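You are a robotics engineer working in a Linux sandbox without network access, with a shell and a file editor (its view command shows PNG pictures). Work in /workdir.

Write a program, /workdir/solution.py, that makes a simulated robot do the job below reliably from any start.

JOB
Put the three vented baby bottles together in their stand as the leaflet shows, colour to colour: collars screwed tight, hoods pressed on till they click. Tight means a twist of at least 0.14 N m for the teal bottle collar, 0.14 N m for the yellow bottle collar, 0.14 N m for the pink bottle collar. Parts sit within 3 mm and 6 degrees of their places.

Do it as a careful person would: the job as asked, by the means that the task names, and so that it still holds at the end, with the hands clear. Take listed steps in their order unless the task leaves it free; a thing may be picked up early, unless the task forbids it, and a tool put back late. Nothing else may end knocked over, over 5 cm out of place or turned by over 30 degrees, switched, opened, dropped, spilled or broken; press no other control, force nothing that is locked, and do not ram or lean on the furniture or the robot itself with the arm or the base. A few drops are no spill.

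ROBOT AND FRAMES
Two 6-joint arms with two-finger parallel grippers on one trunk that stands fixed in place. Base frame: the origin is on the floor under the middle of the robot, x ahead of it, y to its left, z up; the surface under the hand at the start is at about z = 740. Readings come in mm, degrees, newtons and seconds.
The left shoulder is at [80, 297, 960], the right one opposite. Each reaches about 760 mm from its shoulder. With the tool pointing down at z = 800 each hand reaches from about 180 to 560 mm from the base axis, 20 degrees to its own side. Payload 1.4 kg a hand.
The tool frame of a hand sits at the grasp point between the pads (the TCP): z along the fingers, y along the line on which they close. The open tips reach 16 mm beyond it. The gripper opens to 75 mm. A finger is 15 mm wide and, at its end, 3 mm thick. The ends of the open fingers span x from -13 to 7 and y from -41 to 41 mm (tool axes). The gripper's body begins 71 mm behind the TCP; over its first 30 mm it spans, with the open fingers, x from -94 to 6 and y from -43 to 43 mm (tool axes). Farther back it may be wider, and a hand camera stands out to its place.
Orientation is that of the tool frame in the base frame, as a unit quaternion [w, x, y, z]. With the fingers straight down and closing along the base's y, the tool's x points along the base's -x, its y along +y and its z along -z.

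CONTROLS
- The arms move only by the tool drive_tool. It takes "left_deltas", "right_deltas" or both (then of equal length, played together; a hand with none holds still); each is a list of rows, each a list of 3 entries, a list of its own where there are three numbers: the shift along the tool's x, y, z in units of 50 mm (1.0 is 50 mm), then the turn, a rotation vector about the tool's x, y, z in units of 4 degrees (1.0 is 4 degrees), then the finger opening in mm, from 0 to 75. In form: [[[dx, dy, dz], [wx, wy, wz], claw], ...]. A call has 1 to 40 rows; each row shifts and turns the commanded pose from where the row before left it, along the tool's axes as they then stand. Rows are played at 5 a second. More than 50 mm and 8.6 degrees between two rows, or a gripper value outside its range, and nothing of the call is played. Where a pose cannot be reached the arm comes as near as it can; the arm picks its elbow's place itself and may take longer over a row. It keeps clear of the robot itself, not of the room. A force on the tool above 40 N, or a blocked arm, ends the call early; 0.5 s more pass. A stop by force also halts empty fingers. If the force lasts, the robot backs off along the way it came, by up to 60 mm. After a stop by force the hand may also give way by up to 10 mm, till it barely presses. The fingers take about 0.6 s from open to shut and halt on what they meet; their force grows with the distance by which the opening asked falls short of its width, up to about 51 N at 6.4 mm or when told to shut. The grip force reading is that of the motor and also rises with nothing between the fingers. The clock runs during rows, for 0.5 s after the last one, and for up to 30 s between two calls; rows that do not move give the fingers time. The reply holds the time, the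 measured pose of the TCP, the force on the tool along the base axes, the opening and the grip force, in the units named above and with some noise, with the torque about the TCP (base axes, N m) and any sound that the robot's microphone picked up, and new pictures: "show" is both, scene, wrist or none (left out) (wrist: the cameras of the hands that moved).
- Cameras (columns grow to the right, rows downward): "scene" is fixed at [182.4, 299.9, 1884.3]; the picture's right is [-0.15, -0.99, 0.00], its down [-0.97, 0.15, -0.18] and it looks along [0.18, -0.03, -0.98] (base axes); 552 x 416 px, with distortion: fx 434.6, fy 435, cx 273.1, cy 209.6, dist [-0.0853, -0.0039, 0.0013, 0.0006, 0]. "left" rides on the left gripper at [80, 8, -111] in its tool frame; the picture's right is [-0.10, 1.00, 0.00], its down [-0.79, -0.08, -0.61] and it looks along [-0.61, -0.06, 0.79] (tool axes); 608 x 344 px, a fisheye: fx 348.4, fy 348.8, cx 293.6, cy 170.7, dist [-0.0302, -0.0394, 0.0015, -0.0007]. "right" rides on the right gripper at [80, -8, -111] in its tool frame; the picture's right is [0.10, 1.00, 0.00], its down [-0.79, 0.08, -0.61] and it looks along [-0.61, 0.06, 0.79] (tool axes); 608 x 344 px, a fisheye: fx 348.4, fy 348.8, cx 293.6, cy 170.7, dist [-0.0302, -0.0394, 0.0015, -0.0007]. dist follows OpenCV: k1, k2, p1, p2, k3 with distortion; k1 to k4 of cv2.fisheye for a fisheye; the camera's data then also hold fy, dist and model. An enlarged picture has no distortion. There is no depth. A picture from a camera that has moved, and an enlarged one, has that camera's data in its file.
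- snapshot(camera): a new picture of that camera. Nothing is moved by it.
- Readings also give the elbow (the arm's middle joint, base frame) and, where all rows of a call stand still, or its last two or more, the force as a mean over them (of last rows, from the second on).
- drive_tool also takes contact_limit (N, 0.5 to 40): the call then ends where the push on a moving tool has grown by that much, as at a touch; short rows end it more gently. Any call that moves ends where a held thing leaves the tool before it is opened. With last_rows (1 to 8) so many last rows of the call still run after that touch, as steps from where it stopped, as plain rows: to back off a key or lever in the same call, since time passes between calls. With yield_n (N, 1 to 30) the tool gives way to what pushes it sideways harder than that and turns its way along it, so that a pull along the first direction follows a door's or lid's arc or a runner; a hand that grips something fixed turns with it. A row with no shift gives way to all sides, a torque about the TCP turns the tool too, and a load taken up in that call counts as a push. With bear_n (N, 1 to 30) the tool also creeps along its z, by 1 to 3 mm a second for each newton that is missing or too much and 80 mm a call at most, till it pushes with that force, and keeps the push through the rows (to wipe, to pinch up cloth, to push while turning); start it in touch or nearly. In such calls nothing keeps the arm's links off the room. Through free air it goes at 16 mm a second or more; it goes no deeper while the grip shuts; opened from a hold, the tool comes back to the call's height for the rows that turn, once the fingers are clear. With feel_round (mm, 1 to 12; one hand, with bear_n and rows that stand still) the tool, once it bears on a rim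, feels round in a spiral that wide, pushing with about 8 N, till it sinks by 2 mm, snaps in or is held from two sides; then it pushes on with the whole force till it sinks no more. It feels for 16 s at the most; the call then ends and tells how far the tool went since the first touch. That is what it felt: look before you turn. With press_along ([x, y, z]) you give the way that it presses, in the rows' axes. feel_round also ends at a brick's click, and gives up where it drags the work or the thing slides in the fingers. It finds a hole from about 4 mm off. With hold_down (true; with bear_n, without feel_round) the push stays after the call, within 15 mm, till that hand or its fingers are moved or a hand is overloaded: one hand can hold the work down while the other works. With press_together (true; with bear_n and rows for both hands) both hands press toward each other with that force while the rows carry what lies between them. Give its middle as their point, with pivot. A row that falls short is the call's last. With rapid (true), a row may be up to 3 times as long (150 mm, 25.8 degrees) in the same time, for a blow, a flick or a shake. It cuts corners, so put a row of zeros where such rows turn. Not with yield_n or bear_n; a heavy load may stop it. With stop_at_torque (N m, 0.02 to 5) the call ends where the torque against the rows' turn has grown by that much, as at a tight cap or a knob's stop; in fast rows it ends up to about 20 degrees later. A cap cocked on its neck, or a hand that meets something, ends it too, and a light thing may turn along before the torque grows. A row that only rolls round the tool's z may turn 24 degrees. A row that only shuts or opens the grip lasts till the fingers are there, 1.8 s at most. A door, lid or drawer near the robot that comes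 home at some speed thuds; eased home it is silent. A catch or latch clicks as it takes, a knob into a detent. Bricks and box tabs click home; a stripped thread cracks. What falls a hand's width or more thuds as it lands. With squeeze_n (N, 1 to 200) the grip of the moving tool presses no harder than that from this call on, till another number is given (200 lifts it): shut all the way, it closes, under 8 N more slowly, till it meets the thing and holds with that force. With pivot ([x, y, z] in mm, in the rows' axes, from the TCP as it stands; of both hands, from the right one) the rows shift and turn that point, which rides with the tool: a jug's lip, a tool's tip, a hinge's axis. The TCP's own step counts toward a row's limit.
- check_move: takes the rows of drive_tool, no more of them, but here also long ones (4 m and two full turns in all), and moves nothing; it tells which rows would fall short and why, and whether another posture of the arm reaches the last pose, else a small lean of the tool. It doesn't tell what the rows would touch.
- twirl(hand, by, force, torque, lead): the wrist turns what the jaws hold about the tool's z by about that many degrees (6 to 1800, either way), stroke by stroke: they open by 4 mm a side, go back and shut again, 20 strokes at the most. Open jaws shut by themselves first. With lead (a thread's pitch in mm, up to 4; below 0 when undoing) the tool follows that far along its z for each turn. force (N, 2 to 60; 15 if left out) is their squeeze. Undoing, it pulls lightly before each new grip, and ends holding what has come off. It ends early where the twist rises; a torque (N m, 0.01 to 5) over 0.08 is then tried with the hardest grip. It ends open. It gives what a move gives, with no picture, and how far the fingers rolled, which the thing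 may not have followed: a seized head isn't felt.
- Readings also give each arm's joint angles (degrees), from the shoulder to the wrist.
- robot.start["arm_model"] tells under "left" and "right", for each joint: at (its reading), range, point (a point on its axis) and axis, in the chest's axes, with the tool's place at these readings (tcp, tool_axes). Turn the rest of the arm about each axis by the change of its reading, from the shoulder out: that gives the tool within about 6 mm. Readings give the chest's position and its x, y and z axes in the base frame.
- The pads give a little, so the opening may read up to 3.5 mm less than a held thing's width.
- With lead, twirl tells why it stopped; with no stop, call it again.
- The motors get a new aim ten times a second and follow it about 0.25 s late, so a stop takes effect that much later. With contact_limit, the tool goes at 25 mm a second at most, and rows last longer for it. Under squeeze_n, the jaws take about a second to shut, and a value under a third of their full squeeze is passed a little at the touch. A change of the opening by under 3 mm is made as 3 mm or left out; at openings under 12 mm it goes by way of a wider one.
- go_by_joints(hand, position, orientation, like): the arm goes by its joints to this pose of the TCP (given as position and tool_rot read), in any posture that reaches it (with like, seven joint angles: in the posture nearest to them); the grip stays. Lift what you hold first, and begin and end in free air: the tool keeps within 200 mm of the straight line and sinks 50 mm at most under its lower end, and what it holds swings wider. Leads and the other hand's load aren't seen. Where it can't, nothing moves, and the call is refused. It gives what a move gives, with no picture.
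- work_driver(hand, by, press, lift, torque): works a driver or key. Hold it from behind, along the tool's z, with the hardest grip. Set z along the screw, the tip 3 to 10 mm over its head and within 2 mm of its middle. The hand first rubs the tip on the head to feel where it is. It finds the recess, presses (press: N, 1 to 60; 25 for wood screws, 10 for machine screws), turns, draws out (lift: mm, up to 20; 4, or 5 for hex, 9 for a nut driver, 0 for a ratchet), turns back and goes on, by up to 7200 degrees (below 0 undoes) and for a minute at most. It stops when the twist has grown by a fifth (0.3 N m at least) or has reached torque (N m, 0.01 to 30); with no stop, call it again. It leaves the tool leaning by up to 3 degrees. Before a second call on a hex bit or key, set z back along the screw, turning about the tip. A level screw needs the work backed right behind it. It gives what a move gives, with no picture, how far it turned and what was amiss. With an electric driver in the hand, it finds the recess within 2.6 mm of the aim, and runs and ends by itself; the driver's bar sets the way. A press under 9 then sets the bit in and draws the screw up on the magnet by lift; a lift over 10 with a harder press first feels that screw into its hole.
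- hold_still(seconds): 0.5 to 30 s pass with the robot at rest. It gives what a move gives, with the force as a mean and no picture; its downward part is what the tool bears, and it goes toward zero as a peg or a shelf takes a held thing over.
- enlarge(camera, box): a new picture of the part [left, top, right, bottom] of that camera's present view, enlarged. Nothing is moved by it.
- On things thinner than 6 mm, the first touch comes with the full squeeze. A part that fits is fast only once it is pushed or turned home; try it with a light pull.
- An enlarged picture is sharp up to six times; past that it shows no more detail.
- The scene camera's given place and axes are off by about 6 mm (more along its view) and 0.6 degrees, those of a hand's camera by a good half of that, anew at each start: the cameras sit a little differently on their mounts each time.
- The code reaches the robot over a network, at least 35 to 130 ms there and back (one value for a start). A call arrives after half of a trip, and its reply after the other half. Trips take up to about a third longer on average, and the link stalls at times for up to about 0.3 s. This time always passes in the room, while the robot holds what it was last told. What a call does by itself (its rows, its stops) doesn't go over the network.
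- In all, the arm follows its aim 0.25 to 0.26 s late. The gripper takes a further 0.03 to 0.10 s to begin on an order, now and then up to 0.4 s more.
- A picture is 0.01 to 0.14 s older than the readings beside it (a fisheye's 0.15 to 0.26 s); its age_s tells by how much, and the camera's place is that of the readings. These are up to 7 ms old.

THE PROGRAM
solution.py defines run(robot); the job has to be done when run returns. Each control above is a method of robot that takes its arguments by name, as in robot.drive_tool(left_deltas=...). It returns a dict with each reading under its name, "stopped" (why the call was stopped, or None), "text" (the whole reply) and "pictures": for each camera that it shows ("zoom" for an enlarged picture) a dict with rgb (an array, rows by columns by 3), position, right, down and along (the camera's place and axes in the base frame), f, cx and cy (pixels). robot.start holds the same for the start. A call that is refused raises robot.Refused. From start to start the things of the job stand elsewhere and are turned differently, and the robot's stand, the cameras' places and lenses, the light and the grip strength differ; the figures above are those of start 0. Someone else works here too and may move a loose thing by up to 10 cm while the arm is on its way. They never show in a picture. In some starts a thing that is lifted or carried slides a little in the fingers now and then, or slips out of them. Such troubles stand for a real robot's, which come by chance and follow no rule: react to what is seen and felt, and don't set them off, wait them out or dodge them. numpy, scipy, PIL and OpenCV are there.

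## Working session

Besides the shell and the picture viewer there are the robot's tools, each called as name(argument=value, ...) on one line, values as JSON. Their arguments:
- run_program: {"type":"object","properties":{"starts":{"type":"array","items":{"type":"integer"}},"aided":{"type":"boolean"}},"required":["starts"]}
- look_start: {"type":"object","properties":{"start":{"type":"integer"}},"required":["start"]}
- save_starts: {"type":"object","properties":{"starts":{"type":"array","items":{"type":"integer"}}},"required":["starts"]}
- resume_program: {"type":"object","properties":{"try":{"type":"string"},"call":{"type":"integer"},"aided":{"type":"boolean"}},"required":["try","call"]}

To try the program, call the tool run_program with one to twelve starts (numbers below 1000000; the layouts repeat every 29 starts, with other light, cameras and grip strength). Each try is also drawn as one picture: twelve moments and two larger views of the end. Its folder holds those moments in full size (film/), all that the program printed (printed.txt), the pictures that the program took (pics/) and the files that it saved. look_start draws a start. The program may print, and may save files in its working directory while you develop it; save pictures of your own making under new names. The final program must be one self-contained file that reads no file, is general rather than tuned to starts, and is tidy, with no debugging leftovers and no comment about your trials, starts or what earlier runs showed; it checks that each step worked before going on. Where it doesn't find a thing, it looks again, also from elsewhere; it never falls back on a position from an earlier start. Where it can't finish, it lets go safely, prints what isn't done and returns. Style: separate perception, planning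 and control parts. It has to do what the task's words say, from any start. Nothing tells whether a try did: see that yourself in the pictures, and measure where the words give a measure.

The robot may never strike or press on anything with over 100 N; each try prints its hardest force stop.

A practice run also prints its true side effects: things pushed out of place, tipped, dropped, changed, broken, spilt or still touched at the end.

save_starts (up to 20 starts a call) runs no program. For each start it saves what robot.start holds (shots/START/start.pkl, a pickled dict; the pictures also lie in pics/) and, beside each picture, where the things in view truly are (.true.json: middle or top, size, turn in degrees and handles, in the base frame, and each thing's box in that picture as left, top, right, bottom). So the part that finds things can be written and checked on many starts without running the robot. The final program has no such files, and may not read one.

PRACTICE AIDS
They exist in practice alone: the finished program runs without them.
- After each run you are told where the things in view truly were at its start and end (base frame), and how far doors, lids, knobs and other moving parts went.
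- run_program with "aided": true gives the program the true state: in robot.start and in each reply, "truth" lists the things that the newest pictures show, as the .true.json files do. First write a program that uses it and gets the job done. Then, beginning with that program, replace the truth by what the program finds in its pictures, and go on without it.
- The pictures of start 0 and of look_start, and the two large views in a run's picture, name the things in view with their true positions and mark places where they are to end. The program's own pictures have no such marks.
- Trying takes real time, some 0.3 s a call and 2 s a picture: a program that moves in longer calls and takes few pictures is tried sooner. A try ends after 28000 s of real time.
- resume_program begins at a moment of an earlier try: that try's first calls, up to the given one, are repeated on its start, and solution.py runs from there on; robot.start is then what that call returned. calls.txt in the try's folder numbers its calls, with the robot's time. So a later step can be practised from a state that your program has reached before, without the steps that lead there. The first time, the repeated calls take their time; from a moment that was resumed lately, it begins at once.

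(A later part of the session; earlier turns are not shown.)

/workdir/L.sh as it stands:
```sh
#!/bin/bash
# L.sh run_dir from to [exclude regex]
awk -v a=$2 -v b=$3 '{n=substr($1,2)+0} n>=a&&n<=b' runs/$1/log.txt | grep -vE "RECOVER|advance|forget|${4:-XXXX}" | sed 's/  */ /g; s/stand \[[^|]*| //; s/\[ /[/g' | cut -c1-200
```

run_program(starts=[20,21,22,23,24,25,26,27], aided=false)

```text
start 20: the program ran to its end; ended at 1509 s after 723 calls; force stops 0; side effects: none; picture: runs/053_start20/film.png
truly, at the start (base frame, mm): bottle stand middle [486.0, 105.0, 756.0], turned -86.0 degrees; teal vented bottle middle [564.0, 548.0, 794.0], turned 118.0 degrees; vent tube middle [335.0, 179.0, 783.0], turned -42.0 degrees; latex teat middle [587.0, -174.0, 760.0], turned 96.0 degrees; yellow vented bottle middle [345.0, 276.0, 794.0], turned 13.0 degrees; vent tube middle [398.0, 473.0, 783.0], turned -91.0 degrees; latex teat middle [402.0, -79.0, 760.0], turned -178.0 degrees; pink vented bottle middle [350.0, 385.0, 794.0], turned 69.0 degrees; vent tube middle [621.0, 284.0, 783.0], turned -171.0 degrees; latex teat middle [625.0, -98.0, 760.0], turned 158.0 degrees; teal bottle collar middle [294.0, -4.0, 750.0], turned -171.0 degrees; teal teat hood middle [631.0, 48.0, 762.0], turned -111.0 degrees; yellow bottle collar middle [377.0, 75.0, 750.0], turned 36.0 degrees; yellow teat hood middle [660.0, -372.0, 762.0], turned 95.0 degrees; pink bottle collar middle [425.0, -269.0, 750.0], turned 6.0 degrees; pink teat hood middle [304.0, -212.0, 762.0], turned 84.0 degrees
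truly, at the end (base frame, mm): bottle stand middle [486.0, 105.0, 756.0], turned -86.0 degrees; teal vented bottle middle [479.0, 184.0, 802.0], turned -7.0 degrees; vent tube middle [486.0, 105.0, 827.0], turned -94.0 degrees; yellow vented bottle middle [485.0, 104.0, 802.0], turned -101.0 degrees; vent tube middle [493.0, 26.0, 827.0], turned 173.0 degrees; latex teat middle [493.0, 26.0, 878.0], turned 145.0 degrees; pink vented bottle middle [492.0, 25.0, 802.0], turned 13.0 degrees; vent tube middle [480.0, 184.0, 827.0], turned 126.0 degrees; teal bottle collar middle [479.0, 184.0, 855.0], turned -1.0 degrees; teal teat hood middle [479.0, 184.0, 881.0], turned -84.0 degrees; yellow bottle collar middle [485.0, 104.0, 855.0], turned 159.0 degrees; yellow teat hood middle [485.0, 104.0, 881.0], turned 173.0 degrees; pink bottle collar middle [492.0, 25.0, 855.0], turned -164.0 degrees; pink teat hood middle [492.0, 25.0, 881.0], turned 96.0 degrees
All three bottles are put together.

start 21: the program ran to its end; ended at 2300 s after 937 calls; force stops 0; side effects: none; picture: runs/053_start21/film.png
truly, at the start (base frame, mm): bottle stand middle [538.0, 178.0, 756.0], turned -91.0 degrees; teal vented bottle middle [453.0, 485.0, 794.0], turned -63.0 degrees; vent tube middle [582.0, 532.0, 798.0], turned 29.0 degrees; latex teat middle [365.0, 43.0, 760.0], turned 27.0 degrees; yellow vented bottle middle [361.0, 143.0, 794.0], turned -25.0 degrees; vent tube middle [705.0, 506.0, 783.0], turned -23.0 degrees; latex teat middle [496.0, -94.0, 760.0], turned -40.0 degrees; pink vented bottle middle [400.0, 269.0, 794.0], turned 96.0 degrees; vent tube middle [445.0, 132.0, 783.0], turned -79.0 degrees; latex teat middle [491.0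, -16.0, 760.0], turned -150.0 degrees; teal bottle collar middle [686.0, 44.0, 750.0], turned 13.0 degrees; teal teat hood middle [682.0, 133.0, 762.0], turned 153.0 degrees; yellow bottle collar middle [354.0, -147.0, 750.0], turned 139.0 degrees; yellow teat hood middle [765.0, -197.0, 762.0], turned 47.0 degrees; pink bottle collar middle [447.0, -164.0, 750.0], turned -89.0 degrees; pink teat hood middle [619.0, -75.0, 762.0], turned 128.0 degrees
truly, at the end (base frame, mm): bottle stand middle [538.0, 178.0, 756.0], turned -91.0 degrees; teal vented bottle middle [539.0, 258.0, 802.0], turned -150.0 degrees; vent tube middle [538.0, 179.0, 827.0], turned -74.0 degrees; yellow vented bottle middle [538.0, 178.0, 802.0], turned -108.0 degrees; vent tube middle [538.0, 98.0, 827.0], turned -108.0 degrees; latex teat middle [538.0, 179.0, 878.0], turned -87.0 degrees; pink vented bottle middle [537.0, 97.0, 802.0], turned -5.0 degrees; vent tube middle [539.0, 259.0, 827.0], turned -110.0 degrees; teal bottle collar middle [539.0, 258.0, 855.0], turned 119.0 degrees; teal teat hood middle [539.0, 258.0, 881.0], turned 173.0 degrees; yellow bottle collar middle [538.0, 178.0, 855.0], turned -51.0 degrees; yellow teat hood middle [765.0, -197.0, 762.0], turned 47.0 degrees; pink bottle collar middle [537.0, 97.0, 855.0], turned 92.0 degrees; pink teat hood middle [538.0, 97.0, 881.0], turned 145.0 degrees
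Trying again: there is no way to take the teal collar where it seems to be.
Trying again: there is no way to take the teal collar where it seems to be.
Trying again: there is no way to take the teal collar where it seems to be.
Trying again: there is no way to take the teal collar where it seems to be.
Trying again: there is no way to take the teal collar where it seems to be.
Trying again: there is no way to take the teal collar where it seems to be.
Trying again: there is no way to take the teal collar where it seems to be.
Trying again: the teal hood is not to be seen in front of the hand.
Trying again: there is no way to take the yellow hood where it seems to be.
Trying again: the yellow hood is not where it was.
Trying again: there is no way to take the yellow hood where it seems to be.
Trying again: there is no way to take the yellow hood where it seems to be.
Trying again: there is no way to take the yellow hood where it seems to be.
Trying again: there is no way to take the yellow hood where it seems to be.
Trying again: there is no way to take the yellow hood where it seems to be.
Trying again: there is no way to take the yellow hood where it seems to be.
Trying again: there is no way to take the yellow hood where it seems to be.
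Trying again: there is no way to take the yellow hood where it seems to be.
Trying again: there is no way to take the yellow hood where it seems to be.
Trying again: there is no way to take the yellow hood where it seems to be.
Trying again: there is no way to take the yellow hood where it seems to be.
Trying again: there is no way to take the yellow hood where it seems to be.
Trying again: there is no way to take the yellow hood where it seems to be.
Trying again: there is no way to take the yellow hood where it seems to be.
Trying again: there is no way to take the yellow hood where it seems to be.
Trying again: there is no way to take the yellow hood where it seems to be.
Trying again: there is no way to take the yellow hood where it seems to be.
Trying again: there is no way to take the yellow hood where it seems to be.
Trying again: there is no way to take the yellow hood where it seems to be.
Trying again: there is no way to take the yellow hood where it seems to be.
Trying again: there is no way to take the yellow hood where it seems to be.
Trying again: there is no way to take the yellow hood where it seems to be.
Stopping: the hoods take too many tries
Not done: yellow hood.

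start 22: the program ran to its end; ended at 1555 s after 716 calls; force stops 0; side effects: none; picture: runs/053_start22/film.png
truly, at the start (base frame, mm): bottle stand middle [312.0, 150.0, 756.0], turned -98.0 degrees; teal vented bottle middle [342.0, 432.0, 794.0], turned -71.0 degrees; vent tube middle [554.0, 431.0, 799.0], turned -124.0 degrees; latex teat middle [454.0, -56.0, 760.0], turned -149.0 degrees; yellow vented bottle middle [437.0, 201.0, 794.0], turned -172.0 degrees; vent tube middle [582.0, 116.0, 783.0], turned 74.0 degrees; latex teat middle [280.0, -70.0, 760.0], turned 168.0 degrees; pink vented bottle middle [444.0, 296.0, 794.0], turned -175.0 degrees; vent tube middle [508.0, 162.0, 783.0], turned -49.0 degrees; latex teat middle [288.0, -288.0, 760.0], turned -22.0 degrees; teal bottle collar middle [436.0, 91.0, 750.0], turned 166.0 degrees; teal teat hood middle [334.0, -207.0, 762.0], turned 171.0 degrees; yellow bottle collar middle [362.0, -119.0, 750.0], turned -175.0 degrees; yellow teat hood middle [492.0, -254.0, 762.0], turned -4.0 degrees; pink bottle collar middle [411.0, -308.0, 750.0], turned 129.0 degrees; pink teat hood middle [550.0, 20.0, 762.0], turned 64.0 degrees
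truly, at the end (base frame, mm): bottle stand middle [310.0, 150.0, 756.0], turned -97.0 degrees; teal vented bottle middle [318.0, 229.0, 802.0], turned -162.0 degrees; vent tube middle [301.0, 72.0, 827.0], turned 115.0 degrees; latex teat middle [309.0, 149.0, 878.0], turned 158.0 degrees; yellow vented bottle middle [310.0, 150.0, 802.0], turned 126.0 degrees; vent tube middle [310.0, 149.0, 827.0], turned 12.0 degrees; latex teat middle [318.0, 230.0, 878.0], turned 145.0 degrees; pink vented bottle middle [300.0, 71.0, 802.0], turned 71.0 degrees; vent tube middle [318.0, 229.0, 827.0], turned -97.0 degrees; latex teat middle [301.0, 72.0, 878.0], turned -93.0 degrees; teal bottle collar middle [318.0, 229.0, 855.0], turned -36.0 degrees; teal teat hood middle [318.0, 229.0, 881.0], turned -147.0 degrees; yellow bottle collar middle [310.0, 150.0, 854.0], turned -67.0 degrees; yellow teat hood middle [310.0, 150.0, 881.0], turned 49.0 degrees; pink bottle collar middle [300.0, 71.0, 855.0], turned -54.0 degrees; pink teat hood middle [300.0, 71.0, 881.0], turned 82.0 degrees
All three bottles are put together.

start 23: the program ran to its end; ended at 1396 s after 661 calls; force stops 0; side effects: none; picture: runs/053_start23/film.png
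truly, at the start (base frame, mm): bottle stand middle [368.0, 114.0, 756.0], turned -86.0 degrees; teal vented bottle middle [566.0, 430.0, 794.0], turned 166.0 degrees; vent tube middle [503.0, 542.0, 783.0], turned 50.0 degrees; latex teat middle [369.0, -135.0, 760.0], turned 132.0 degrees; yellow vented bottle middle [342.0, 526.0, 794.0], turned 172.0 degrees; vent tube middle [536.0, 214.0, 783.0], turned 147.0 degrees; latex teat middle [237.0, -196.0, 760.0], turned 169.0 degrees; pink vented bottle middle [295.0, 329.0, 794.0], turned 64.0 degrees; vent tube middle [217.0, 201.0, 783.0], turned 123.0 degrees; latex teat middle [510.0, -156.0, 760.0], turned -128.0 degrees; teal bottle collar middle [641.0, -196.0, 750.0], turned 37.0 degrees; teal teat hood middle [324.0, -236.0, 762.0], turned -125.0 degrees; yellow bottle collar middle [238.0, 28.0, 750.0], turned 28.0 degrees; yellow teat hood middle [510.0, -52.0, 762.0], turned 57.0 degrees; pink bottle collar middle [292.0, -319.0, 750.0], turned -111.0 degrees; pink teat hood middle [511.0, 72.0, 762.0], turned -127.0 degrees
truly, at the end (base frame, mm): bottle stand middle [367.0, 114.0, 756.0], turned -87.0 degrees; teal vented bottle middle [362.0, 194.0, 802.0], turned 50.0 degrees; vent tube middle [367.0, 115.0, 827.0], turned -86.0 degrees; latex teat middle [367.0, 115.0, 878.0], turned 92.0 degrees; yellow vented bottle middle [367.0, 114.0, 802.0], turned 28.0 degrees; vent tube middle [372.0, 34.0, 827.0], turned 53.0 degrees; latex teat middle [362.0, 194.0, 878.0], turned 166.0 degrees; pink vented bottle middle [371.0, 34.0, 802.0], turned -31.0 degrees; vent tube middle [362.0, 194.0, 827.0], turned 44.0 degrees; latex teat middle [372.0, 34.0, 878.0], turned 179.0 degrees; teal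 bottle collar middle [362.0, 194.0, 855.0], turned -151.0 degrees; teal teat hood middle [362.0, 194.0, 881.0], turned -83.0 degrees; yellow bottle collar middle [367.0, 114.0, 855.0], turned -179.0 degrees; yellow teat hood middle [367.0, 114.0, 881.0], turned 97.0 degrees; pink bottle collar middle [371.0, 34.0, 855.0], turned 153.0 degrees; pink teat hood middle [371.0, 34.0, 881.0], turned -128.0 degrees
All three bottles are put together.

start 24: the program ran to its end; ended at 1601 s after 730 calls; force stops 0; side effects: none; picture: runs/053_start24/film.png
truly, at the start (base frame, mm): bottle stand middle [421.0, 103.0, 756.0], turned -5.0 degrees; teal vented bottle middle [476.0, 573.0, 794.0], turned -157.0 degrees; vent tube middle [733.0, 425.0, 783.0], turned 113.0 degrees; latex teat middle [423.0, -29.0, 760.0], turned -16.0 degrees; yellow vented bottle middle [386.0, 232.0, 794.0], turned -164.0 degrees; vent tube middle [481.0, 224.0, 783.0], turned 50.0 degrees; latex teat middle [297.0, -119.0, 760.0], turned 69.0 degrees; pink vented bottle middle [477.0, 336.0, 794.0], turned -109.0 degrees; vent tube middle [441.0, 497.0, 783.0], turned 78.0 degrees; latex teat middle [375.0, -98.0, 760.0], turned 26.0 degrees; teal bottle collar middle [598.0, -196.0, 750.0], turned 80.0 degrees; teal teat hood middle [685.0, -298.0, 762.0], turned -87.0 degrees; yellow bottle collar middle [576.0, -121.0, 750.0], turned -13.0 degrees; yellow teat hood middle [590.0, -347.0, 762.0], turned 144.0 degrees; pink bottle collar middle [422.0, -322.0, 750.0], turned -51.0 degrees; pink teat hood middle [438.0, -190.0, 762.0], turned 84.0 degrees
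truly, at the end (base frame, mm): bottle stand middle [421.0, 102.0, 756.0], turned -5.0 degrees; teal vented bottle middle [340.0, 109.0, 802.0], turned 102.0 degrees; vent tube middle [341.0, 109.0, 827.0], turned -3.0 degrees; latex teat middle [341.0, 109.0, 878.0], turned -101.0 degrees; yellow vented bottle middle [421.0, 102.0, 802.0], turned 138.0 degrees; vent tube middle [500.0, 96.0, 827.0], turned -31.0 degrees; latex teat middle [500.0, 96.0, 878.0], turned 33.0 degrees; pink vented bottle middle [500.0, 96.0, 802.0], turned 169.0 degrees; vent tube middle [421.0, 103.0, 827.0], turned -44.0 degrees; latex teat middle [421.0, 103.0, 878.0], turned -32.0 degrees; teal bottle collar middle [340.0, 109.0, 855.0], turned -146.0 degrees; teal teat hood middle [340.0, 109.0, 881.0], turned -46.0 degrees; yellow bottle collar middle [421.0, 102.0, 855.0], turned 125.0 degrees; yellow teat hood middle [421.0, 102.0, 881.0], turned -179.0 degrees; pink bottle collar middle [500.0, 96.0, 855.0], turned 118.0 degrees; pink teat hood middle [500.0, 96.0, 881.0], turned 107.0 degrees
All three bottles are put together.

start 25: the program ran to its end; ended at 2852 s after 1165 calls; force stops 0; side effects: none; picture: runs/053_start25/film.png
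truly, at the start (base frame, mm): bottle stand middle [482.0, 200.0, 756.0], turned -93.0 degrees; teal vented bottle middle [349.0, 218.0, 794.0], turned -155.0 degrees; vent tube middle [624.0, 228.0, 783.0], turned -140.0 degrees; latex teat middle [402.0, -234.0, 760.0], turned 85.0 degrees; yellow vented bottle middle [324.0, 320.0, 794.0], turned 88.0 degrees; vent tube middle [642.0, 510.0, 783.0], turned -25.0 degrees; latex teat middle [596.0, -65.0, 760.0], turned -47.0 degrees; pink vented bottle middle [328.0, 527.0, 794.0], turned 50.0 degrees; vent tube middle [506.0, 489.0, 783.0], turned 48.0 degrees; latex teat middle [340.0, 120.0, 760.0], turned 119.0 degrees; teal bottle collar middle [631.0, 94.0, 750.0], turned -37.0 degrees; teal teat hood middle [579.0, 5.0, 762.0], turned 94.0 degrees; yellow bottle collar middle [314.0, -92.0, 750.0], turned -122.0 degrees; yellow teat hood middle [629.0, -209.0, 762.0], turned 178.0 degrees; pink bottle collar middle [411.0, -39.0, 750.0], turned 80.0 degrees; pink teat hood middle [500.0, -48.0, 762.0], turned 41.0 degrees
truly, at the end (base frame, mm): bottle stand middle [482.0, 199.0, 756.0], turned -93.0 degrees; teal vented bottle middle [378.0, 275.0, 766.0], turned 91.0 degrees; vent tube middle [484.0, 200.0, 827.0], turned 140.0 degrees; latex teat middle [478.0, 120.0, 878.0], turned 38.0 degrees; yellow vented bottle middle [483.0, 199.0, 802.0], turned -39.0 degrees; vent tube middle [479.0, 120.0, 827.0], turned -109.0 degrees; latex teat middle [483.0, 200.0, 878.0], turned -77.0 degrees; pink vented bottle middle [478.0, 119.0, 802.0], turned -109.0 degrees; vent tube middle [352.0, 274.0, 765.0], turned -88.0 degrees; latex teat middle [302.0, 273.0, 765.0], turned 92.0 degrees; teal bottle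 collar middle [325.0, 273.0, 766.0], turned 91.0 degrees; teal teat hood middle [579.0, 5.0, 762.0], turned 94.0 degrees; yellow bottle collar middle [483.0, 199.0, 855.0], turned 35.0 degrees; yellow teat hood middle [629.0, -209.0, 762.0], turned 178.0 degrees; pink bottle collar middle [478.0, 119.0, 854.0], turned 174.0 degrees; pink teat hood middle [500.0, -48.0, 762.0], turned 41.0 degrees
Trying again: the teat is not to be seen in front of the hand.
Trying again: stopped in row 6 (left hand): the held thing left the tool; the commanded pose is now the measured one.
Trying again: no collar is to be seen.
Trying again: no collar is to be seen.
Trying again: no collar is to be seen.
Trying again: no collar is to be seen.
Trying again: no collar is to be seen.
Trying again: no collar is to be seen.
Trying again: no collar is to be seen.
Trying again: no collar is to be seen.
Trying again: no collar is to be seen.
Trying again: no collar is to be seen.
Trying again: no collar is to be seen.
Trying again: no collar is to be seen.
Trying again: no collar is to be seen.
Trying again: no collar is to be seen.
Trying again: no collar is to be seen.
Trying again: no collar is to be seen.
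Stopping: the collars take too many tries
Not done: teal collar, teal hood, yellow hood, pink hood.

start 26: the program ran to its end; ended at 1580 s after 804 calls; force stops 0; side effects: none; picture: runs/053_start26/film.png
truly, at the start (base frame, mm): bottle stand middle [329.0, 124.0, 756.0], turned 173.0 degrees; teal vented bottle middle [255.0, 389.0, 794.0], turned -132.0 degrees; vent tube middle [563.0, 457.0, 783.0], turned 161.0 degrees; latex teat middle [250.0, -129.0, 760.0], turned -89.0 degrees; yellow vented bottle middle [250.0, 523.0, 794.0], turned 159.0 degrees; vent tube middle [516.0, 298.0, 783.0], turned -4.0 degrees; latex teat middle [271.0, 8.0, 760.0], turned -64.0 degrees; pink vented bottle middle [348.0, 254.0, 794.0], turned -49.0 degrees; vent tube middle [440.0, 231.0, 783.0], turned -161.0 degrees; latex teat middle [519.0, 75.0, 760.0], turned 15.0 degrees; teal bottle collar middle [453.0, -55.0, 750.0], turned -150.0 degrees; teal teat hood middle [257.0, -258.0, 762.0], turned -94.0 degrees; yellow bottle collar middle [383.0, -247.0, 750.0], turned 27.0 degrees; yellow teat hood middle [477.0, -316.0, 762.0], turned 85.0 degrees; pink bottle collar middle [560.0, -158.0, 750.0], turned -50.0 degrees; pink teat hood middle [540.0, 159.0, 762.0], turned -13.0 degrees
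truly, at the end (base frame, mm): bottle stand middle [329.0, 124.0, 756.0], turned 173.0 degrees; teal vented bottle middle [409.0, 114.0, 802.0], turned 175.0 degrees; vent tube middle [251.0, 134.0, 827.0], turned 32.0 degrees; latex teat middle [409.0, 114.0, 878.0], turned -105.0 degrees; yellow vented bottle middle [329.0, 124.0, 802.0], turned 54.0 degrees; vent tube middle [330.0, 124.0, 827.0], turned -74.0 degrees; latex teat middle [250.0, 134.0, 878.0], turned -145.0 degrees; pink vented bottle middle [250.0, 133.0, 802.0], turned -103.0 degrees; vent tube middle [409.0, 114.0, 827.0], turned 116.0 degrees; latex teat middle [330.0, 124.0, 878.0], turned -20.0 degrees; teal bottle collar middle [409.0, 114.0, 855.0], turned -19.0 degrees; teal teat hood middle [257.0, -258.0, 762.0], turned -94.0 degrees; yellow bottle collar middle [329.0, 124.0, 855.0], turned 160.0 degrees; yellow teat hood middle [477.0, -316.0, 762.0], turned 85.0 degrees; pink bottle collar middle [250.0, 133.0, 855.0], turned 121.0 degrees; pink teat hood middle [540.0, 159.0, 762.0], turned -13.0 degrees
Trying again: the fingers missed the yellow collar and stopped 0 mm apart.
Trying again: the arm can't get there.
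Trying again: the arm can't get there.
Trying again: the arm can't get there.
Trying again: the arm can't get there.
Trying again: the arm can't get there.
Trying again: the arm can't get there.
Trying again: the arm can't get there.
Trying again: the arm can't get there.
Trying again: the arm can't get there.
Trying again: the arm can't get there.
Trying again: the arm can't get there.
Trying again: the arm can't get there.
Trying again: the arm can't get there.
Trying again: the arm can't get there.
Trying again: the arm can't get there.
Trying again: the arm can't get there.
Trying again: the arm can't get there.
Trying again: the arm can't get there.
Trying again: the arm can't get there.
Trying again: the arm can't get there.
Trying again: the arm can't get there.
Trying again: the arm can't get there.
Trying again: the arm can't get there.
Trying again: the arm can't get there.
Trying again: the arm can't get there.
Trying again: the arm can't get there.
Trying again: the arm can't get there.
Trying again: the arm can't get there.
Stopping: the hoods take too many tries
Not done: teal hood, yellow hood, pink hood.

start 27: the program ran to its end; ended at 1385 s after 663 calls; force stops 0; side effects: none; picture: runs/053_start27/film.png
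truly, at the start (base frame, mm): bottle stand middle [402.0, 10.0, 756.0], turned 177.0 degrees; teal vented bottle middle [360.0, 253.0, 794.0], turned -3.0 degrees; vent tube middle [236.0, 259.0, 783.0], turned -163.0 degrees; latex teat middle [266.0, 141.0, 760.0], turned 129.0 degrees; yellow vented bottle middle [383.0, 363.0, 794.0], turned 42.0 degrees; vent tube middle [433.0, 468.0, 783.0], turned 0.0 degrees; latex teat middle [628.0, -277.0, 760.0], turned -117.0 degrees; pink vented bottle middle [599.0, 207.0, 794.0], turned -87.0 degrees; vent tube middle [516.0, 302.0, 783.0], turned -17.0 degrees; latex teat middle [412.0, -140.0, 760.0], turned -42.0 degrees; teal bottle collar middle [497.0, -173.0, 750.0], turned -98.0 degrees; teal teat hood middle [438.0, -328.0, 762.0], turned 94.0 degrees; yellow bottle collar middle [489.0, 131.0, 750.0], turned -114.0 degrees; yellow teat hood middle [517.0, -335.0, 762.0], turned 93.0 degrees; pink bottle collar middle [355.0, -245.0, 750.0], turned 18.0 degrees; pink teat hood middle [584.0, -76.0, 762.0], turned -12.0 degrees
truly, at the end (base frame, mm): bottle stand middle [403.0, 9.0, 756.0], turned 177.0 degrees; teal vented bottle middle [483.0, 5.0, 802.0], turned -57.0 degrees; vent tube middle [322.0, 13.0, 827.0], turned 136.0 degrees; latex teat middle [483.0, 6.0, 878.0], turned 29.0 degrees; yellow vented bottle middle [403.0, 10.0, 802.0], turned -29.0 degrees; vent tube middle [483.0, 6.0, 827.0], turned -102.0 degrees; latex teat middle [323.0, 14.0, 878.0], turned -135.0 degrees; pink vented bottle middle [323.0, 14.0, 802.0], turned 163.0 degrees; vent tube middle [404.0, 9.0, 827.0], turned -122.0 degrees; latex teat middle [403.0, 9.0, 878.0], turned -109.0 degrees; teal bottle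 collar middle [483.0, 5.0, 855.0], turned 53.0 degrees; teal teat hood middle [483.0, 5.0, 881.0], turned 135.0 degrees; yellow bottle collar middle [403.0, 10.0, 855.0], turned 4.0 degrees; yellow teat hood middle [403.0, 10.0, 881.0], turned 122.0 degrees; pink bottle collar middle [323.0, 14.0, 855.0], turned 164.0 degrees; pink teat hood middle [323.0, 14.0, 881.0], turned -6.0 degrees
All three bottles are put together.
```

```bash
cd /workdir; grep -n ">>>" runs/053_start26/log.txt | head -4; ./L.sh 053_start26 640 700 | cut -c1-260 | head -60; grep -h "ROUTE" runs/053_*/log.txt | wc -l; grep  "ROUTE" runs/053_*/log.txt | cut -c1-120
```

```text
227:#400 848s  >>> Trying again: the fingers missed the yellow collar and stopped 0 mm apart.
353:#626 1369s  >>> Trying again: the arm can't get there.
359:#632 1377s  >>> Trying again: the arm can't get there.
365:#638 1384s  >>> Trying again: the arm can't get there.
#640 1386s [drive_tool] ['left hand out of reach, approached as far as the arm can: row 1 (row 1: the arm would meet the other arm; short by 14.0 mm and 1.0 degrees)']
#642 1388s PICK Move(1 left teal hood@[251.3 -248. 740.1] lean34 )
#643 1390s [drive_tool] ['left hand out of reach, approached as far as the arm can: row 1 (row 1: the arm would meet the other arm; short by 27.0 mm and 1.0 degrees)']
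#644 1391s >>> Trying again: the arm can't get there.
#646 1393s [drive_tool] ['left hand out of reach, approached as far as the arm can: row 1 (row 1: the arm would meet the other arm; short by 15.0 mm and 1.0 degrees)']
#648 1395s PICK Move(1 left teal hood@[251.3 -248. 740.1] lean34 )
#649 1397s [drive_tool] ['left hand out of reach, approached as far as the arm can: row 1 (row 1: the arm would meet the other arm; short by 21.0 mm and 1.0 degrees)']
#650 1398s >>> Trying again: the arm can't get there.
#652 1400s [drive_tool] ['left hand out of reach, approached as far as the arm can: row 1 (row 1: the arm would meet the other arm; short by 13.0 mm and 1.0 degrees)']
#654 1402s PICK Move(1 left teal hood@[251.3 -248. 740.1] lean34 )
#655 1405s [drive_tool] ['left hand out of reach, approached as far as the arm can: row 1 (row 1: the arm would meet the other arm; short by 19.0 mm and 1.0 degrees)']
#656 1406s >>> Trying again: the arm can't get there.
#658 1407s [drive_tool] ['left hand out of reach, approached as far as the arm can: row 1 (row 1: the arm would meet the other arm; short by 15.0 mm and 1.0 degrees)']
#660 1409s PICK Move(1 left teal hood@[251.3 -248. 740.1] lean34 )
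#661 1412s [drive_tool] ['left hand out of reach, approached as far as the arm can: row 1 (row 1: the arm would meet the other arm; short by 19.0 mm and 1.0 degrees)']
#662 1413s >>> Trying again: the arm can't get there.
#664 1415s [drive_tool] ['left hand out of reach, approached as far as the arm can: row 1 (row 1: the arm would meet the other arm; short by 13.0 mm and 1.0 degrees)']
#666 1416s PICK Move(1 left teal hood@[251.3 -248. 740.1] lean34 )
#667 1419s [drive_tool] ['left hand out of reach, approached as far as the arm can: row 1 (row 1: the arm would meet the other arm; short by 19.0 mm and 1.0 degrees)']
#668 1420s >>> Trying again: the arm can't get there.
#670 1422s [drive_tool] ['left hand out of reach, approached as far as the arm can: row 1 (row 1: the arm would meet the other arm; short by 14.0 mm and 1.0 degrees)']
#672 1424s PICK Move(1 left teal hood@[251.3 -248. 740.1] lean34 )
#673 1426s [drive_tool] ['left hand out of reach, approached as far as the arm can: row 1 (row 1: the arm would meet the other arm; short by 21.0 mm and 1.0 degrees)']
#674 1427s >>> Trying again: the arm can't get there.
#676 1429s [drive_tool] ['left hand out of reach, approached as far as the arm can: row 1 (row 1: the arm would meet the other arm; short by 15.0 mm and 1.0 degrees)']
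#678 1431s PICK Move(1 left teal hood@[251.3 -248. 740.1] lean34 )
#679 1434s [drive_tool] ['left hand out of reach, approached as far as the arm can: row 1 (row 1: the arm would meet the other arm; short by 29.0 mm and 1.0 degrees)']
#680 1434s >>> Trying again: the arm can't get there.
#682 1436s [drive_tool] ['left hand out of reach, approached as far as the arm can: row 1 (row 1: the arm would meet the other arm; short by 14.0 mm and 1.0 degrees)']
#684 1438s PICK Move(1 left teal hood@[251.3 -248. 740.1] lean34 )
#685 1441s [drive_tool] ['left hand out of reach, approached as far as the arm can: row 1 (row 1: the arm would meet the other arm; short by 20.0 mm and 1.0 degrees)']
#686 1442s >>> Trying again: the arm can't get there.
#688 1444s [drive_tool] ['left hand out of reach, approached as far as the arm can: row 1 (row 1: the arm would meet the other arm; short by 15.0 mm and 1.0 degrees)']
#690 1446s PICK Move(1 left teal hood@[251.3 -248. 740.1] lean34 )
#691 1448s [drive_tool] ['left hand out of reach, approached as far as the arm can: row 1 (row 1: the arm would meet the other arm; short by 22.0 mm and 1.0 degrees)']
#692 1449s >>> Trying again: the arm can't get there.
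#694 1451s [drive_tool] ['left hand out of reach, approached as far as the arm can: row 1 (row 1: the arm would meet the other arm; short by 16.0 mm and 1.0 degrees)']
#696 1453s PICK Move(1 left teal hood@[251.3 -248. 740.1] lean34 )
#697 1456s [drive_tool] ['left hand out of reach, approached as far as the arm can: row 1 (row 1: the arm would meet the other arm; short by 26.0 mm and 1.0 degrees)']
#698 1456s >>> Trying again: the arm can't get there.
#700 1458s [drive_tool] ['left hand out of reach, approached as far as the arm can: row 1 (row 1: the arm would meet the other arm; short by 15.0 mm and 1.0 degrees)']
0
```

```bash
cd /workdir && grep -n ">>>" runs/053_start25/log.txt | head -4 | cut -c1-200; grep -n "left the tool" runs/053_start25/log.txt | head -2 | cut -c1-100
```

```text
94:#201 410s  >>> Trying again: the teat is not to be seen in front of the hand.
287:#571 1204s  >>> Trying again: stopped in row 6 (left hand): the held thing left the tool; the commanded pose is now the measured one.
307:#607 1308s  >>> Trying again: no collar is to be seen.
328:#644 1417s  >>> Trying again: no collar is to be seen.
286:#571 1204s   [drive_tool] ['heard: thud', 'stopped in row 6 (left hand): the held thing left the
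287:#571 1204s  >>> Trying again: stopped in row 6 (left hand): the held thing left the tool; the co
```

```bash
cd /workdir && ./L.sh 053_start26 612 632 | cut -c1-260; echo; ./L.sh 053_start26 375 412 | cut -c1-220; awk '$1>=615 && $1<=632' runs/053_start26/trim.txt
```

```text
#612 1342s held q [69 69 68 68 65] d [0.1 -0.1 0.1] ang 0.1 
#612 1342s sight capped lean 16 est [8. -0.5 31.5] tilt [-1. 0.2] q69
#615 1348s held q [70 70 68 71 56] d [0.1 0. -0.1] ang 0.2 
#615 1348s sight capped lean 16 est [-0.9 -0.9 -0.7] tilt [0.4 0. ] q72
#615 1348s lowered True F [1.4 -0.4 0.5]
#618 1353s onseat pink capped q0.71 n163 d [0.2 -1.1 -0.2] ax [0.3 -0. ] 
#618 1353s truth: 
#618 1353s PICK Move(1 left teal hood@[251.3 -248. 740.1] lean34 )
#625 1368s [drive_tool] ['left hand out of reach, approached as far as the arm can: row 1 (row 1: the arm would meet the other arm; short by 13.0 mm and 1.0 degrees)']
#626 1369s >>> Trying again: the arm can't get there.
#628 1371s [drive_tool] ['left hand out of reach, approached as far as the arm can: row 1 (row 1: the arm would meet the other arm; short by 4.0 mm and 0.0 degrees)']
#630 1373s PICK Move(1 left teal hood@[251.3 -248. 740.1] lean34 )
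#631 1376s [drive_tool] ['left hand out of reach, approached as far as the arm can: row 1 (row 1: the arm would meet the other arm; short by 18.0 mm and 0.0 degrees)']
#632 1377s >>> Trying again: the arm can't get there.

#376 798s held q [62 62 65 63 65] d [0.2 -0.2 -0.2] ang 0.2 
#378 803s held q [72 72 73 72 74] d [-0. 0.1 0. ] ang 0.1 
#378 803s sight capped lean 16 est [-2.6 -0.8 35.8] tilt [0.4 0.1] q74
#380 806s held q [72 72 72 73 75] d [-0. -0. 0.] ang 0.0 
#380 806s sight capped lean 16 est [-1.9 -0.8 29.1] tilt [0.4 0.2] q76
#382 811s settle x2 step mm [0.1 8.7 0.6]
#383 811s held q [73 73 77 75 76] d [-0. -0. -0.] ang 0.0 
#383 811s sight capped lean 16 est [4. 0.3 29.6] tilt [-0.5 0. ] q78
#386 817s held q [73 73 72 74 76] d [0.1 0. -0.1] ang 0.2 
#386 817s sight capped lean 16 est [-0.9 -0.6 0.4] tilt [0.2 0.2] q77
#386 817s lowered True F [3. -0.8 1.8]
#389 822s onseat teal capped q0.76 n165 d [-0. -0.8 -0.1] ax [0.4 0.2] 
#389 822s truth: 
#389 822s PICK Move(1 right yellow collar@[376.2 -237.3 740.3] lean22 )
#397 843s settle x1 step mm [0.3 0.6 0.4]
#398 843s FORGOT yellow collar@[376.3 -237.2 740.3] in review merit 1.5
#398 843s note yellow collar@[368.7 -175.7 740.6] (np.float64(0.6904556180040041),)
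#398 843s reloc collar q0.01 n164 ray/side/up [0.2 -1.4 -0.1] elbow 135 UNUSED
#400 848s >>> Trying again: the fingers missed the yellow collar and stopped 0 mm apart.
#403 853s SEARCH [yellow collar]
#405 857s searched; missing []
#405 857s PICK Move(1 right yellow collar@[368.8 -175.6 740.6] lean22 )
619 left 0.22 -0.05 -0.13 0.13 -0.04 -0.06 1 1 1 1 1 1 3.57 1.25 -4.23 -0.11 0.07 0.03 -65.0 27.0 89.0 34.0 11.0 25.0
622 left -0.14 0.33 -0.59 0.24 -0.21 -0.01 1 1 1 1 1 1 3.53 0.59 -3.99 -0.06 0.06 0.03 -68.0 49.0 72.0 25.0 10.0 21.0
```

```bash
cd /workdir && ./L.sh 053_start25 540 680 | cut -c1-220; ls runs/053_start25/v05[6-9]* runs/053_start25/v060*
```

```text
#541 1130s orbit -150 off [0.8 0.9 0.6] M 0.00 F [-1.9 0.5 0. ]
#543 1132s gap 49.0 crept [0.1 -0.1 0.1]
#544 1139s orbit 150 off [0.6 -0.8 -2. ] M 0.03 F [-4.5 0.4 10.4]
#547 1148s orbit -150 off [0.1 -0.2 -0.2] M 0.00 F [-3.3 0.6 -1.2]
#549 1151s gap 48.6 crept [0.1 -0. 0.1]
#550 1158s orbit 150 off [0.2 0.1 -2.6] M 0.05 F [-2.3 -0.4 10.3]
#553 1167s orbit -150 off [1. -0.1 0.6] M -0.03 F [-2.7 0.5 0. ]
#555 1170s gap 48.8 crept [0.3 -0. 0.2]
#556 1176s orbit 150 off [0.7 -0.8 -1.1] M 0.09 F [-0.8 -0.5 10.1]
#560 1182s collar height 103.7
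#560 1182s PICK Move(1 left teal capped@[492.9 270.6 747.7] lean15 ) teal well@[492.9 270.6 739.7]
#567 1196s reloc capped q0.74 n253 ray/side/up [0.8 -0.3 -0.2] elbow 84 
#569 1199s gap 49.0 crept [0.2 -0. -0.1]
#570 1202s TIGHTEN left
#571 1204s [drive_tool] ['heard: thud', 'stopped in row 6 (left hand): the held thing left the tool; the commanded pose is now the measured one']
#571 1204s >>> Trying again: stopped in row 6 (left hand): the held thing left the tool; the commanded pose is now the measured one.
#573 1207s CHECK_STAND
#573 1207s SEARCH [teal capped]
#575 1210s onseat teal capped q0.29 n105 d [-2.2 -0. 12. ] ax [18.6 -1.3] FAILED
#577 1218s onseat teal capped q0.27 n174 d [0.4 5.5 -1.2] ax [-15.2 11.9] FAILED
#579 1227s onseat teal capped q0.23 n146 d [-5.1 -3.4 1.3] ax [-7.6 1.1] FAILED
#586 1235s onseat teal capped q0.62 n151 d [3. 2.2 9. ] ax [-13.2 -10.9] FAILED
#588 1245s onseat teal capped q0.26 n112 d [-3.8 -3.3 5.7] ax [-13.4 -14.4] FAILED
#590 1252s onseat teal capped q0.11 n42 d [3.7 -4.6 -4.6] ax [-1.6 -20.1] FAILED
#592 1258s onseat teal capped q0.00 n0 d [0. 0. 0.] ax [0. 0.] FAILED
#594 1264s onseat teal capped q0.37 n144 d [-1.9 -4.4 -1.7] ax [-19.9 0.8] FAILED
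#596 1270s onseat teal capped q0.36 n52 d [4.1 4.4 3. ] ax [-17.5 -0.1] FAILED
#598 1277s onseat teal capped q0.19 n103 d [-4.2 -4.3 12. ] ax [-9.7 0.2] FAILED
#601 1288s onseat teal capped q0.37 n18 d [3.7 -4. 4.1] ax [12.1 -14.7] FAILED
#603 1295s onseat teal capped q0.31 n69 d [4.5 1.7 7.3] ax [0.4 9.3] FAILED
#605 1301s onseat teal capped q0.00 n0 d [0. 0. 0.] ax [0. 0.] FAILED
#607 1308s onseat teal capped q0.00 n0 d [0. 0. 0.] ax [0. 0.] FAILED
#607 1308s searched; missing [teal capped]
#607 1308s >>> Trying again: no collar is to be seen.
#609 1313s SEARCH [teal capped]
#612 1322s onseat teal capped q0.25 n141 d [1.2 -0.7 7.3] ax [20.3 -1.7] FAILED
#614 1329s onseat teal capped q0.35 n174 d [0.7 4.8 -1.8] ax [-14.9 12.5] FAILED
#616 1339s onseat teal capped q0.21 n161 d [-1.9 -4. -2.5] ax [-15.2 -12.2] FAILED
#623 1346s onseat teal capped q0.61 n148 d [3. 2.2 9.1] ax [-13.2 -10.8] FAILED
#625 1354s locate teal well q0.64 n28 d [0.7 -0. -0.1] 
#625 1354s onseat teal capped q0.22 n21 d [-4.1 4.3 5. ] ax [0.6 -17.5] FAILED
#627 1361s onseat teal capped q0.22 n66 d [2.5 -2.8 -4.7] ax [-8.9 -0.9] FAILED
#629 1367s onseat teal capped q0.38 n65 d [-2.1 -0. -0.1] ax [-12.7 -11.8] FAILED
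#631 1373s onseat teal capped q0.36 n177 d [2.4 1.6 -0.4] ax [-14.6 -13. ] FAILED
#633 1380s onseat teal capped q0.36 n126 d [-3.9 2.8 -4.6] ax [-9.4 -1.9] FAILED
#635 1387s onseat teal capped q0.00 n0 d [0. 0. 0.] ax [0. 0.] FAILED
#638 1398s locate teal well q0.51 n17 d [2.5 -5.6 -0.1] FAILED
#638 1398s onseat teal capped q0.27 n44 d [3.5 0.1 5. ] ax [-18.5 -1.6] FAILED
#640 1404s onseat teal capped q0.38 n55 d [-3.6 1.8 -5.6] ax [12.7 12.9] FAILED
#642 1411s onseat teal capped q0.00 n0 d [0. 0. 0.] ax [0. 0.] FAILED
#644 1417s onseat teal capped q0.00 n0 d [0. 0. 0.] ax [0. 0.] FAILED
#644 1417s searched; missing [teal capped]
#644 1417s >>> Trying again: no collar is to be seen.
#646 1422s SEARCH [teal capped]
#649 1431s onseat teal capped q0.19 n165 d [-6.2 -1.7 -5.1] ax [-18.3 1.8] FAILED
#651 1438s onseat teal capped q0.33 n180 d [-0.1 5.6 1.5] ax [-15.2 12.5] FAILED
#653 1448s onseat teal capped q0.19 n138 d [0.7 -2.8 0.6] ax [-9.3 1.1] FAILED
#660 1456s onseat teal capped q0.61 n149 d [2.9 2.3 9. ] ax [-13.2 -10.9] FAILED
#662 1464s locate teal well q0.64 n42 d [1.7 1.1 0. ] 
#662 1464s onseat teal capped q0.22 n89 d [0.1 1.4 3.2] ax [18.2 -0.5] FAILED
#664 1470s onseat teal capped q0.23 n106 d [-3.1 -6. -4.7] ax [-16. -10.9] FAILED
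#666 1476s onseat teal capped q0.36 n38 d [-4.3 3.9 -2.9] ax [-13.4 -12.2] FAILED
#668 1482s onseat teal capped q0.36 n147 d [0.4 2.8 1.4] ax [-16.9 -13. ] FAILED
#670 1489s onseat teal capped q0.40 n119 d [-3.6 2. -6.3] ax [-18.2 0.8] FAILED
#672 1496s onseat teal capped q0.00 n0 d [0. 0. 0.] ax [0. 0.] FAILED
#675 1507s onseat teal capped q0.00 n0 d [0. 0. 0.] ax [0. 0.] FAILED
#677 1513s onseat teal capped q0.48 n56 d [0.8 -0.5 0.3] ax [-1.4 -2.3] FAILED
#679 1519s onseat teal capped q0.00 n0 d [0. 0. 0.] ax [0. 0.] FAILED
runs/053_start25/v0560.jpg
runs/053_start25/v0562.jpg
runs/053_start25/v0565.jpg
runs/053_start25/v0567.jpg
runs/053_start25/v0575.jpg
runs/053_start25/v0577.jpg
runs/053_start25/v0579.jpg
runs/053_start25/v0586.jpg
runs/053_start25/v0588.jpg
runs/053_start25/v0590.jpg
runs/053_start25/v0592.jpg
runs/053_start25/v0594.jpg
runs/053_start25/v0596.jpg
runs/053_start25/v0598.jpg
runs/053_start25/v0601.jpg
runs/053_start25/v0603.jpg
runs/053_start25/v0605.jpg
runs/053_start25/v0607.jpg
```

```bash
cd /workdir && grep -n "PICK\|>>>\|FORGOT\|PUT_DOWN\|SURVEY" runs/053_start21/log.txt | cut -c1-200 | head -80
```

```text
1:#30 80s  SURVEY [] missing [] slabs [array([609., 438., 822.]), array([845.4,  87.4, 870. ])] shift [array([ 3.1, -4.4,  0.4]), array([11.1, -8.3,  0.8])]
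3:#30 80s  PICK Move(0 left teal bottle@[455.9 483.5 740. ] lean15 )
21:#57 139s  PICK Move(1 left yellow bottle@[364.8 139.5 740. ] lean15 )
34:#82 187s  PICK Move(1 left pink bottle@[404.  265.9 740. ] lean22 )
49:#108 237s  PICK Move(0 left vent@[449.  129.5 740. ] lean22 )
61:#130 280s  PICK Move(2 left vent@[585.7 529.7 754.9] ax[-3.4  1.9 57.2] lean34 )
78:#157 334s  PICK Move(13 left vent@[706.6 505.6 740. ] lean49 )
95:#183 387s  PICK Move(0 left teat@[369.6  39.7 739.9] lean22 )
111:#215 451s  PICK Move(0 left teat@[495.7 -18.4 740. ] lean22 )
125:#239 493s  PICK Move(1 left teat@[501.  -96.2 740. ] lean34 )
139:#267 547s  PICK Move(4 left pink collar@[ 452.4 -166.5  740.2] lean34 )
177:#339 706s  PICK Move(1 left pink capped@[541.4  96.6 747.8] lean28 ) pink well@[541.4  96.6 739.8]
203:#382 800s  PICK Move(4 left yellow collar@[ 358.5 -149.9  740.1] lean22 )
235:#445 943s  PICK Move(1 left yellow capped@[541.2 176.7 748.1] lean22 ) yellow well@[541.2 176.7 740.1]
257:#487 1033s  FORGOT teal collar@[689.9  43.2 740.2] in fetch merit 82.8
258:#487 1033s  >>> Trying again: there is no way to take the teal collar where it seems to be.
265:#494 1061s  FORGOT teal collar@[689.6  43.  740. ] in fetch merit 1.9
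266:#494 1061s  >>> Trying again: there is no way to take the teal collar where it seems to be.
275:#510 1104s  FORGOT teal collar@[689.7  43.6 740.1] in fetch merit 1.8
276:#510 1104s  >>> Trying again: there is no way to take the teal collar where it seems to be.
283:#516 1131s  FORGOT teal collar@[690.  43. 740.] in fetch merit 1.8
284:#516 1131s  >>> Trying again: there is no way to take the teal collar where it seems to be.
293:#532 1174s  FORGOT teal collar@[689.7  43.8 740. ] in fetch merit 1.9
294:#532 1174s  >>> Trying again: there is no way to take the teal collar where it seems to be.
301:#538 1201s  FORGOT teal collar@[690.2  43.1 740. ] in fetch merit 1.9
302:#538 1201s  >>> Trying again: there is no way to take the teal collar where it seems to be.
311:#554 1244s  FORGOT teal collar@[689.8  43.8 740. ] in fetch merit 1.8
312:#554 1244s  >>> Trying again: there is no way to take the teal collar where it seems to be.
319:#560 1271s  PICK Move(75 left teal collar@[690.5  43.3 740. ] lean55 teal collar@[430. -60. 740.])
323:#570 1302s  PUT_DOWN left teal collar@[430. -60. 740.]
326:#577 1318s  PICK Move(1 left teal collar@[431.9 -60.  740. ] lean22 )
362:#647 1481s  PICK Move(1 left teal capped@[541.6 257.3 747.7] lean22 ) teal well@[541.6 257.3 739.7]
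387:#691 1578s  PICK Move(17 right pink hood@[623.6 -75.5 740.1] lean40 )
400:#720 1635s  PICK Move(18 left teal hood@[685.6 133.7 739.8] lean52 teal hood@[430. -60. 740.])
403:#726 1653s   FORGOT teal hood@[685.6 133.6 739.8] in reach_for merit 0.5
404:#726 1653s  >>> Trying again: the teal hood is not to be seen in front of the hand.
410:#733 1669s  PICK Move(16 right teal hood@[624.8  56.  740.1] lean52 teal hood@[430.   0. 740.])
414:#748 1708s  PUT_DOWN right teal hood@[430.   0. 740.]
417:#755 1725s  PICK Move(1 left teal hood@[431.6   0.3 740. ] lean22 )
431:#787 1789s  FORGOT yellow hood@[ 770.5 -195.9  739.9] in fetch merit 131.0
432:#787 1789s  >>> Trying again: there is no way to take the yellow hood where it seems to be.
439:#795 1820s   FORGOT yellow hood@[ 768.3 -195.1  740.3] in discover merit 1.0
447:#804 1840s  PICK Move(2 left yellow hood@[535.9 178.9 854.6] ax[-9.3 -0.7 56.5] lean22 )
451:#810 1853s   FORGOT yellow hood@[535.9 178.9 854.6] ax[-9.3 -0.7 56.5] in inspect merit 0.5
452:#810 1853s  >>> Trying again: the yellow hood is not where it was.
455:#812 1856s  FORGOT yellow hood@[ 770.  -197.6  740. ] in fetch merit 3.0
456:#812 1856s  >>> Trying again: there is no way to take the yellow hood where it seems to be.
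459:#814 1869s  FORGOT yellow hood@[ 762.4 -188.2  765.6] ax[-15.2  55.2  -1.5] in fetch merit 1.8
460:#814 1869s  >>> Trying again: there is no way to take the yellow hood where it seems to be.
467:#820 1895s  FORGOT yellow hood@[ 769.3 -197.6  740.2] in fetch merit 2.0
468:#820 1895s  >>> Trying again: there is no way to take the yellow hood where it seems to be.
475:#826 1917s  FORGOT yellow hood@[ 769.5 -197.2  740. ] in fetch merit 2.0
476:#826 1917s  >>> Trying again: there is no way to take the yellow hood where it seems to be.
483:#832 1940s  FORGOT yellow hood@[ 771.4 -198.1  740.1] in fetch merit 2.0
484:#832 1940s  >>> Trying again: there is no way to take the yellow hood where it seems to be.
491:#838 1962s  FORGOT yellow hood@[ 769.8 -197.1  740.3] in fetch merit 2.0
492:#838 1962s  >>> Trying again: there is no way to take the yellow hood where it seems to be.
499:#844 1984s  FORGOT yellow hood@[ 773.3 -198.7  740.2] in fetch merit 2.0
500:#844 1984s  >>> Trying again: there is no way to take the yellow hood where it seems to be.
507:#850 2006s  FORGOT yellow hood@[ 771.4 -197.6  739.9] in fetch merit 2.0
508:#850 2006s  >>> Trying again: there is no way to take the yellow hood where it seems to be.
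515:#856 2029s  FORGOT yellow hood@[ 772.7 -198.4  740.2] in fetch merit 2.0
516:#856 2029s  >>> Trying again: there is no way to take the yellow hood where it seems to be.
523:#862 2051s  FORGOT yellow hood@[ 772.1 -197.7  740. ] in fetch merit 2.0
524:#862 2051s  >>> Trying again: there is no way to take the yellow hood where it seems to be.
531:#868 2073s  FORGOT yellow hood@[ 772.5 -197.6  740.1] in fetch merit 2.0
532:#868 2073s  >>> Trying again: there is no way to take the yellow hood where it seems to be.
539:#874 2095s  FORGOT yellow hood@[ 771.6 -198.6  740.3] in fetch merit 2.0
540:#874 2095s  >>> Trying again: there is no way to take the yellow hood where it seems to be.
547:#880 2118s  FORGOT yellow hood@[ 773.6 -198.9  740.2] in fetch merit 2.0
548:#880 2118s  >>> Trying again: there is no way to take the yellow hood where it seems to be.
556:#886 2140s  FORGOT yellow hood@[ 775.3 -199.4  739.9] in fetch merit 2.0
557:#886 2140s  >>> Trying again: there is no way to take the yellow hood where it seems to be.
564:#892 2161s  FORGOT yellow hood@[ 775.  -199.8  740.2] in fetch merit 2.0
565:#892 2161s  >>> Trying again: there is no way to take the yellow hood where it seems to be.
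572:#898 2178s  FORGOT yellow hood@[ 773.2 -198.4  739.9] in fetch merit 2.0
573:#898 2178s  >>> Trying again: there is no way to take the yellow hood where it seems to be.
580:#904 2196s  FORGOT yellow hood@[ 772.8 -198.9  740.1] in fetch merit 2.0
581:#904 2196s  >>> Trying again: there is no way to take the yellow hood where it seems to be.
588:#910 2214s  FORGOT yellow hood@[ 772.7 -197.6  740.3] in fetch merit 2.0
```

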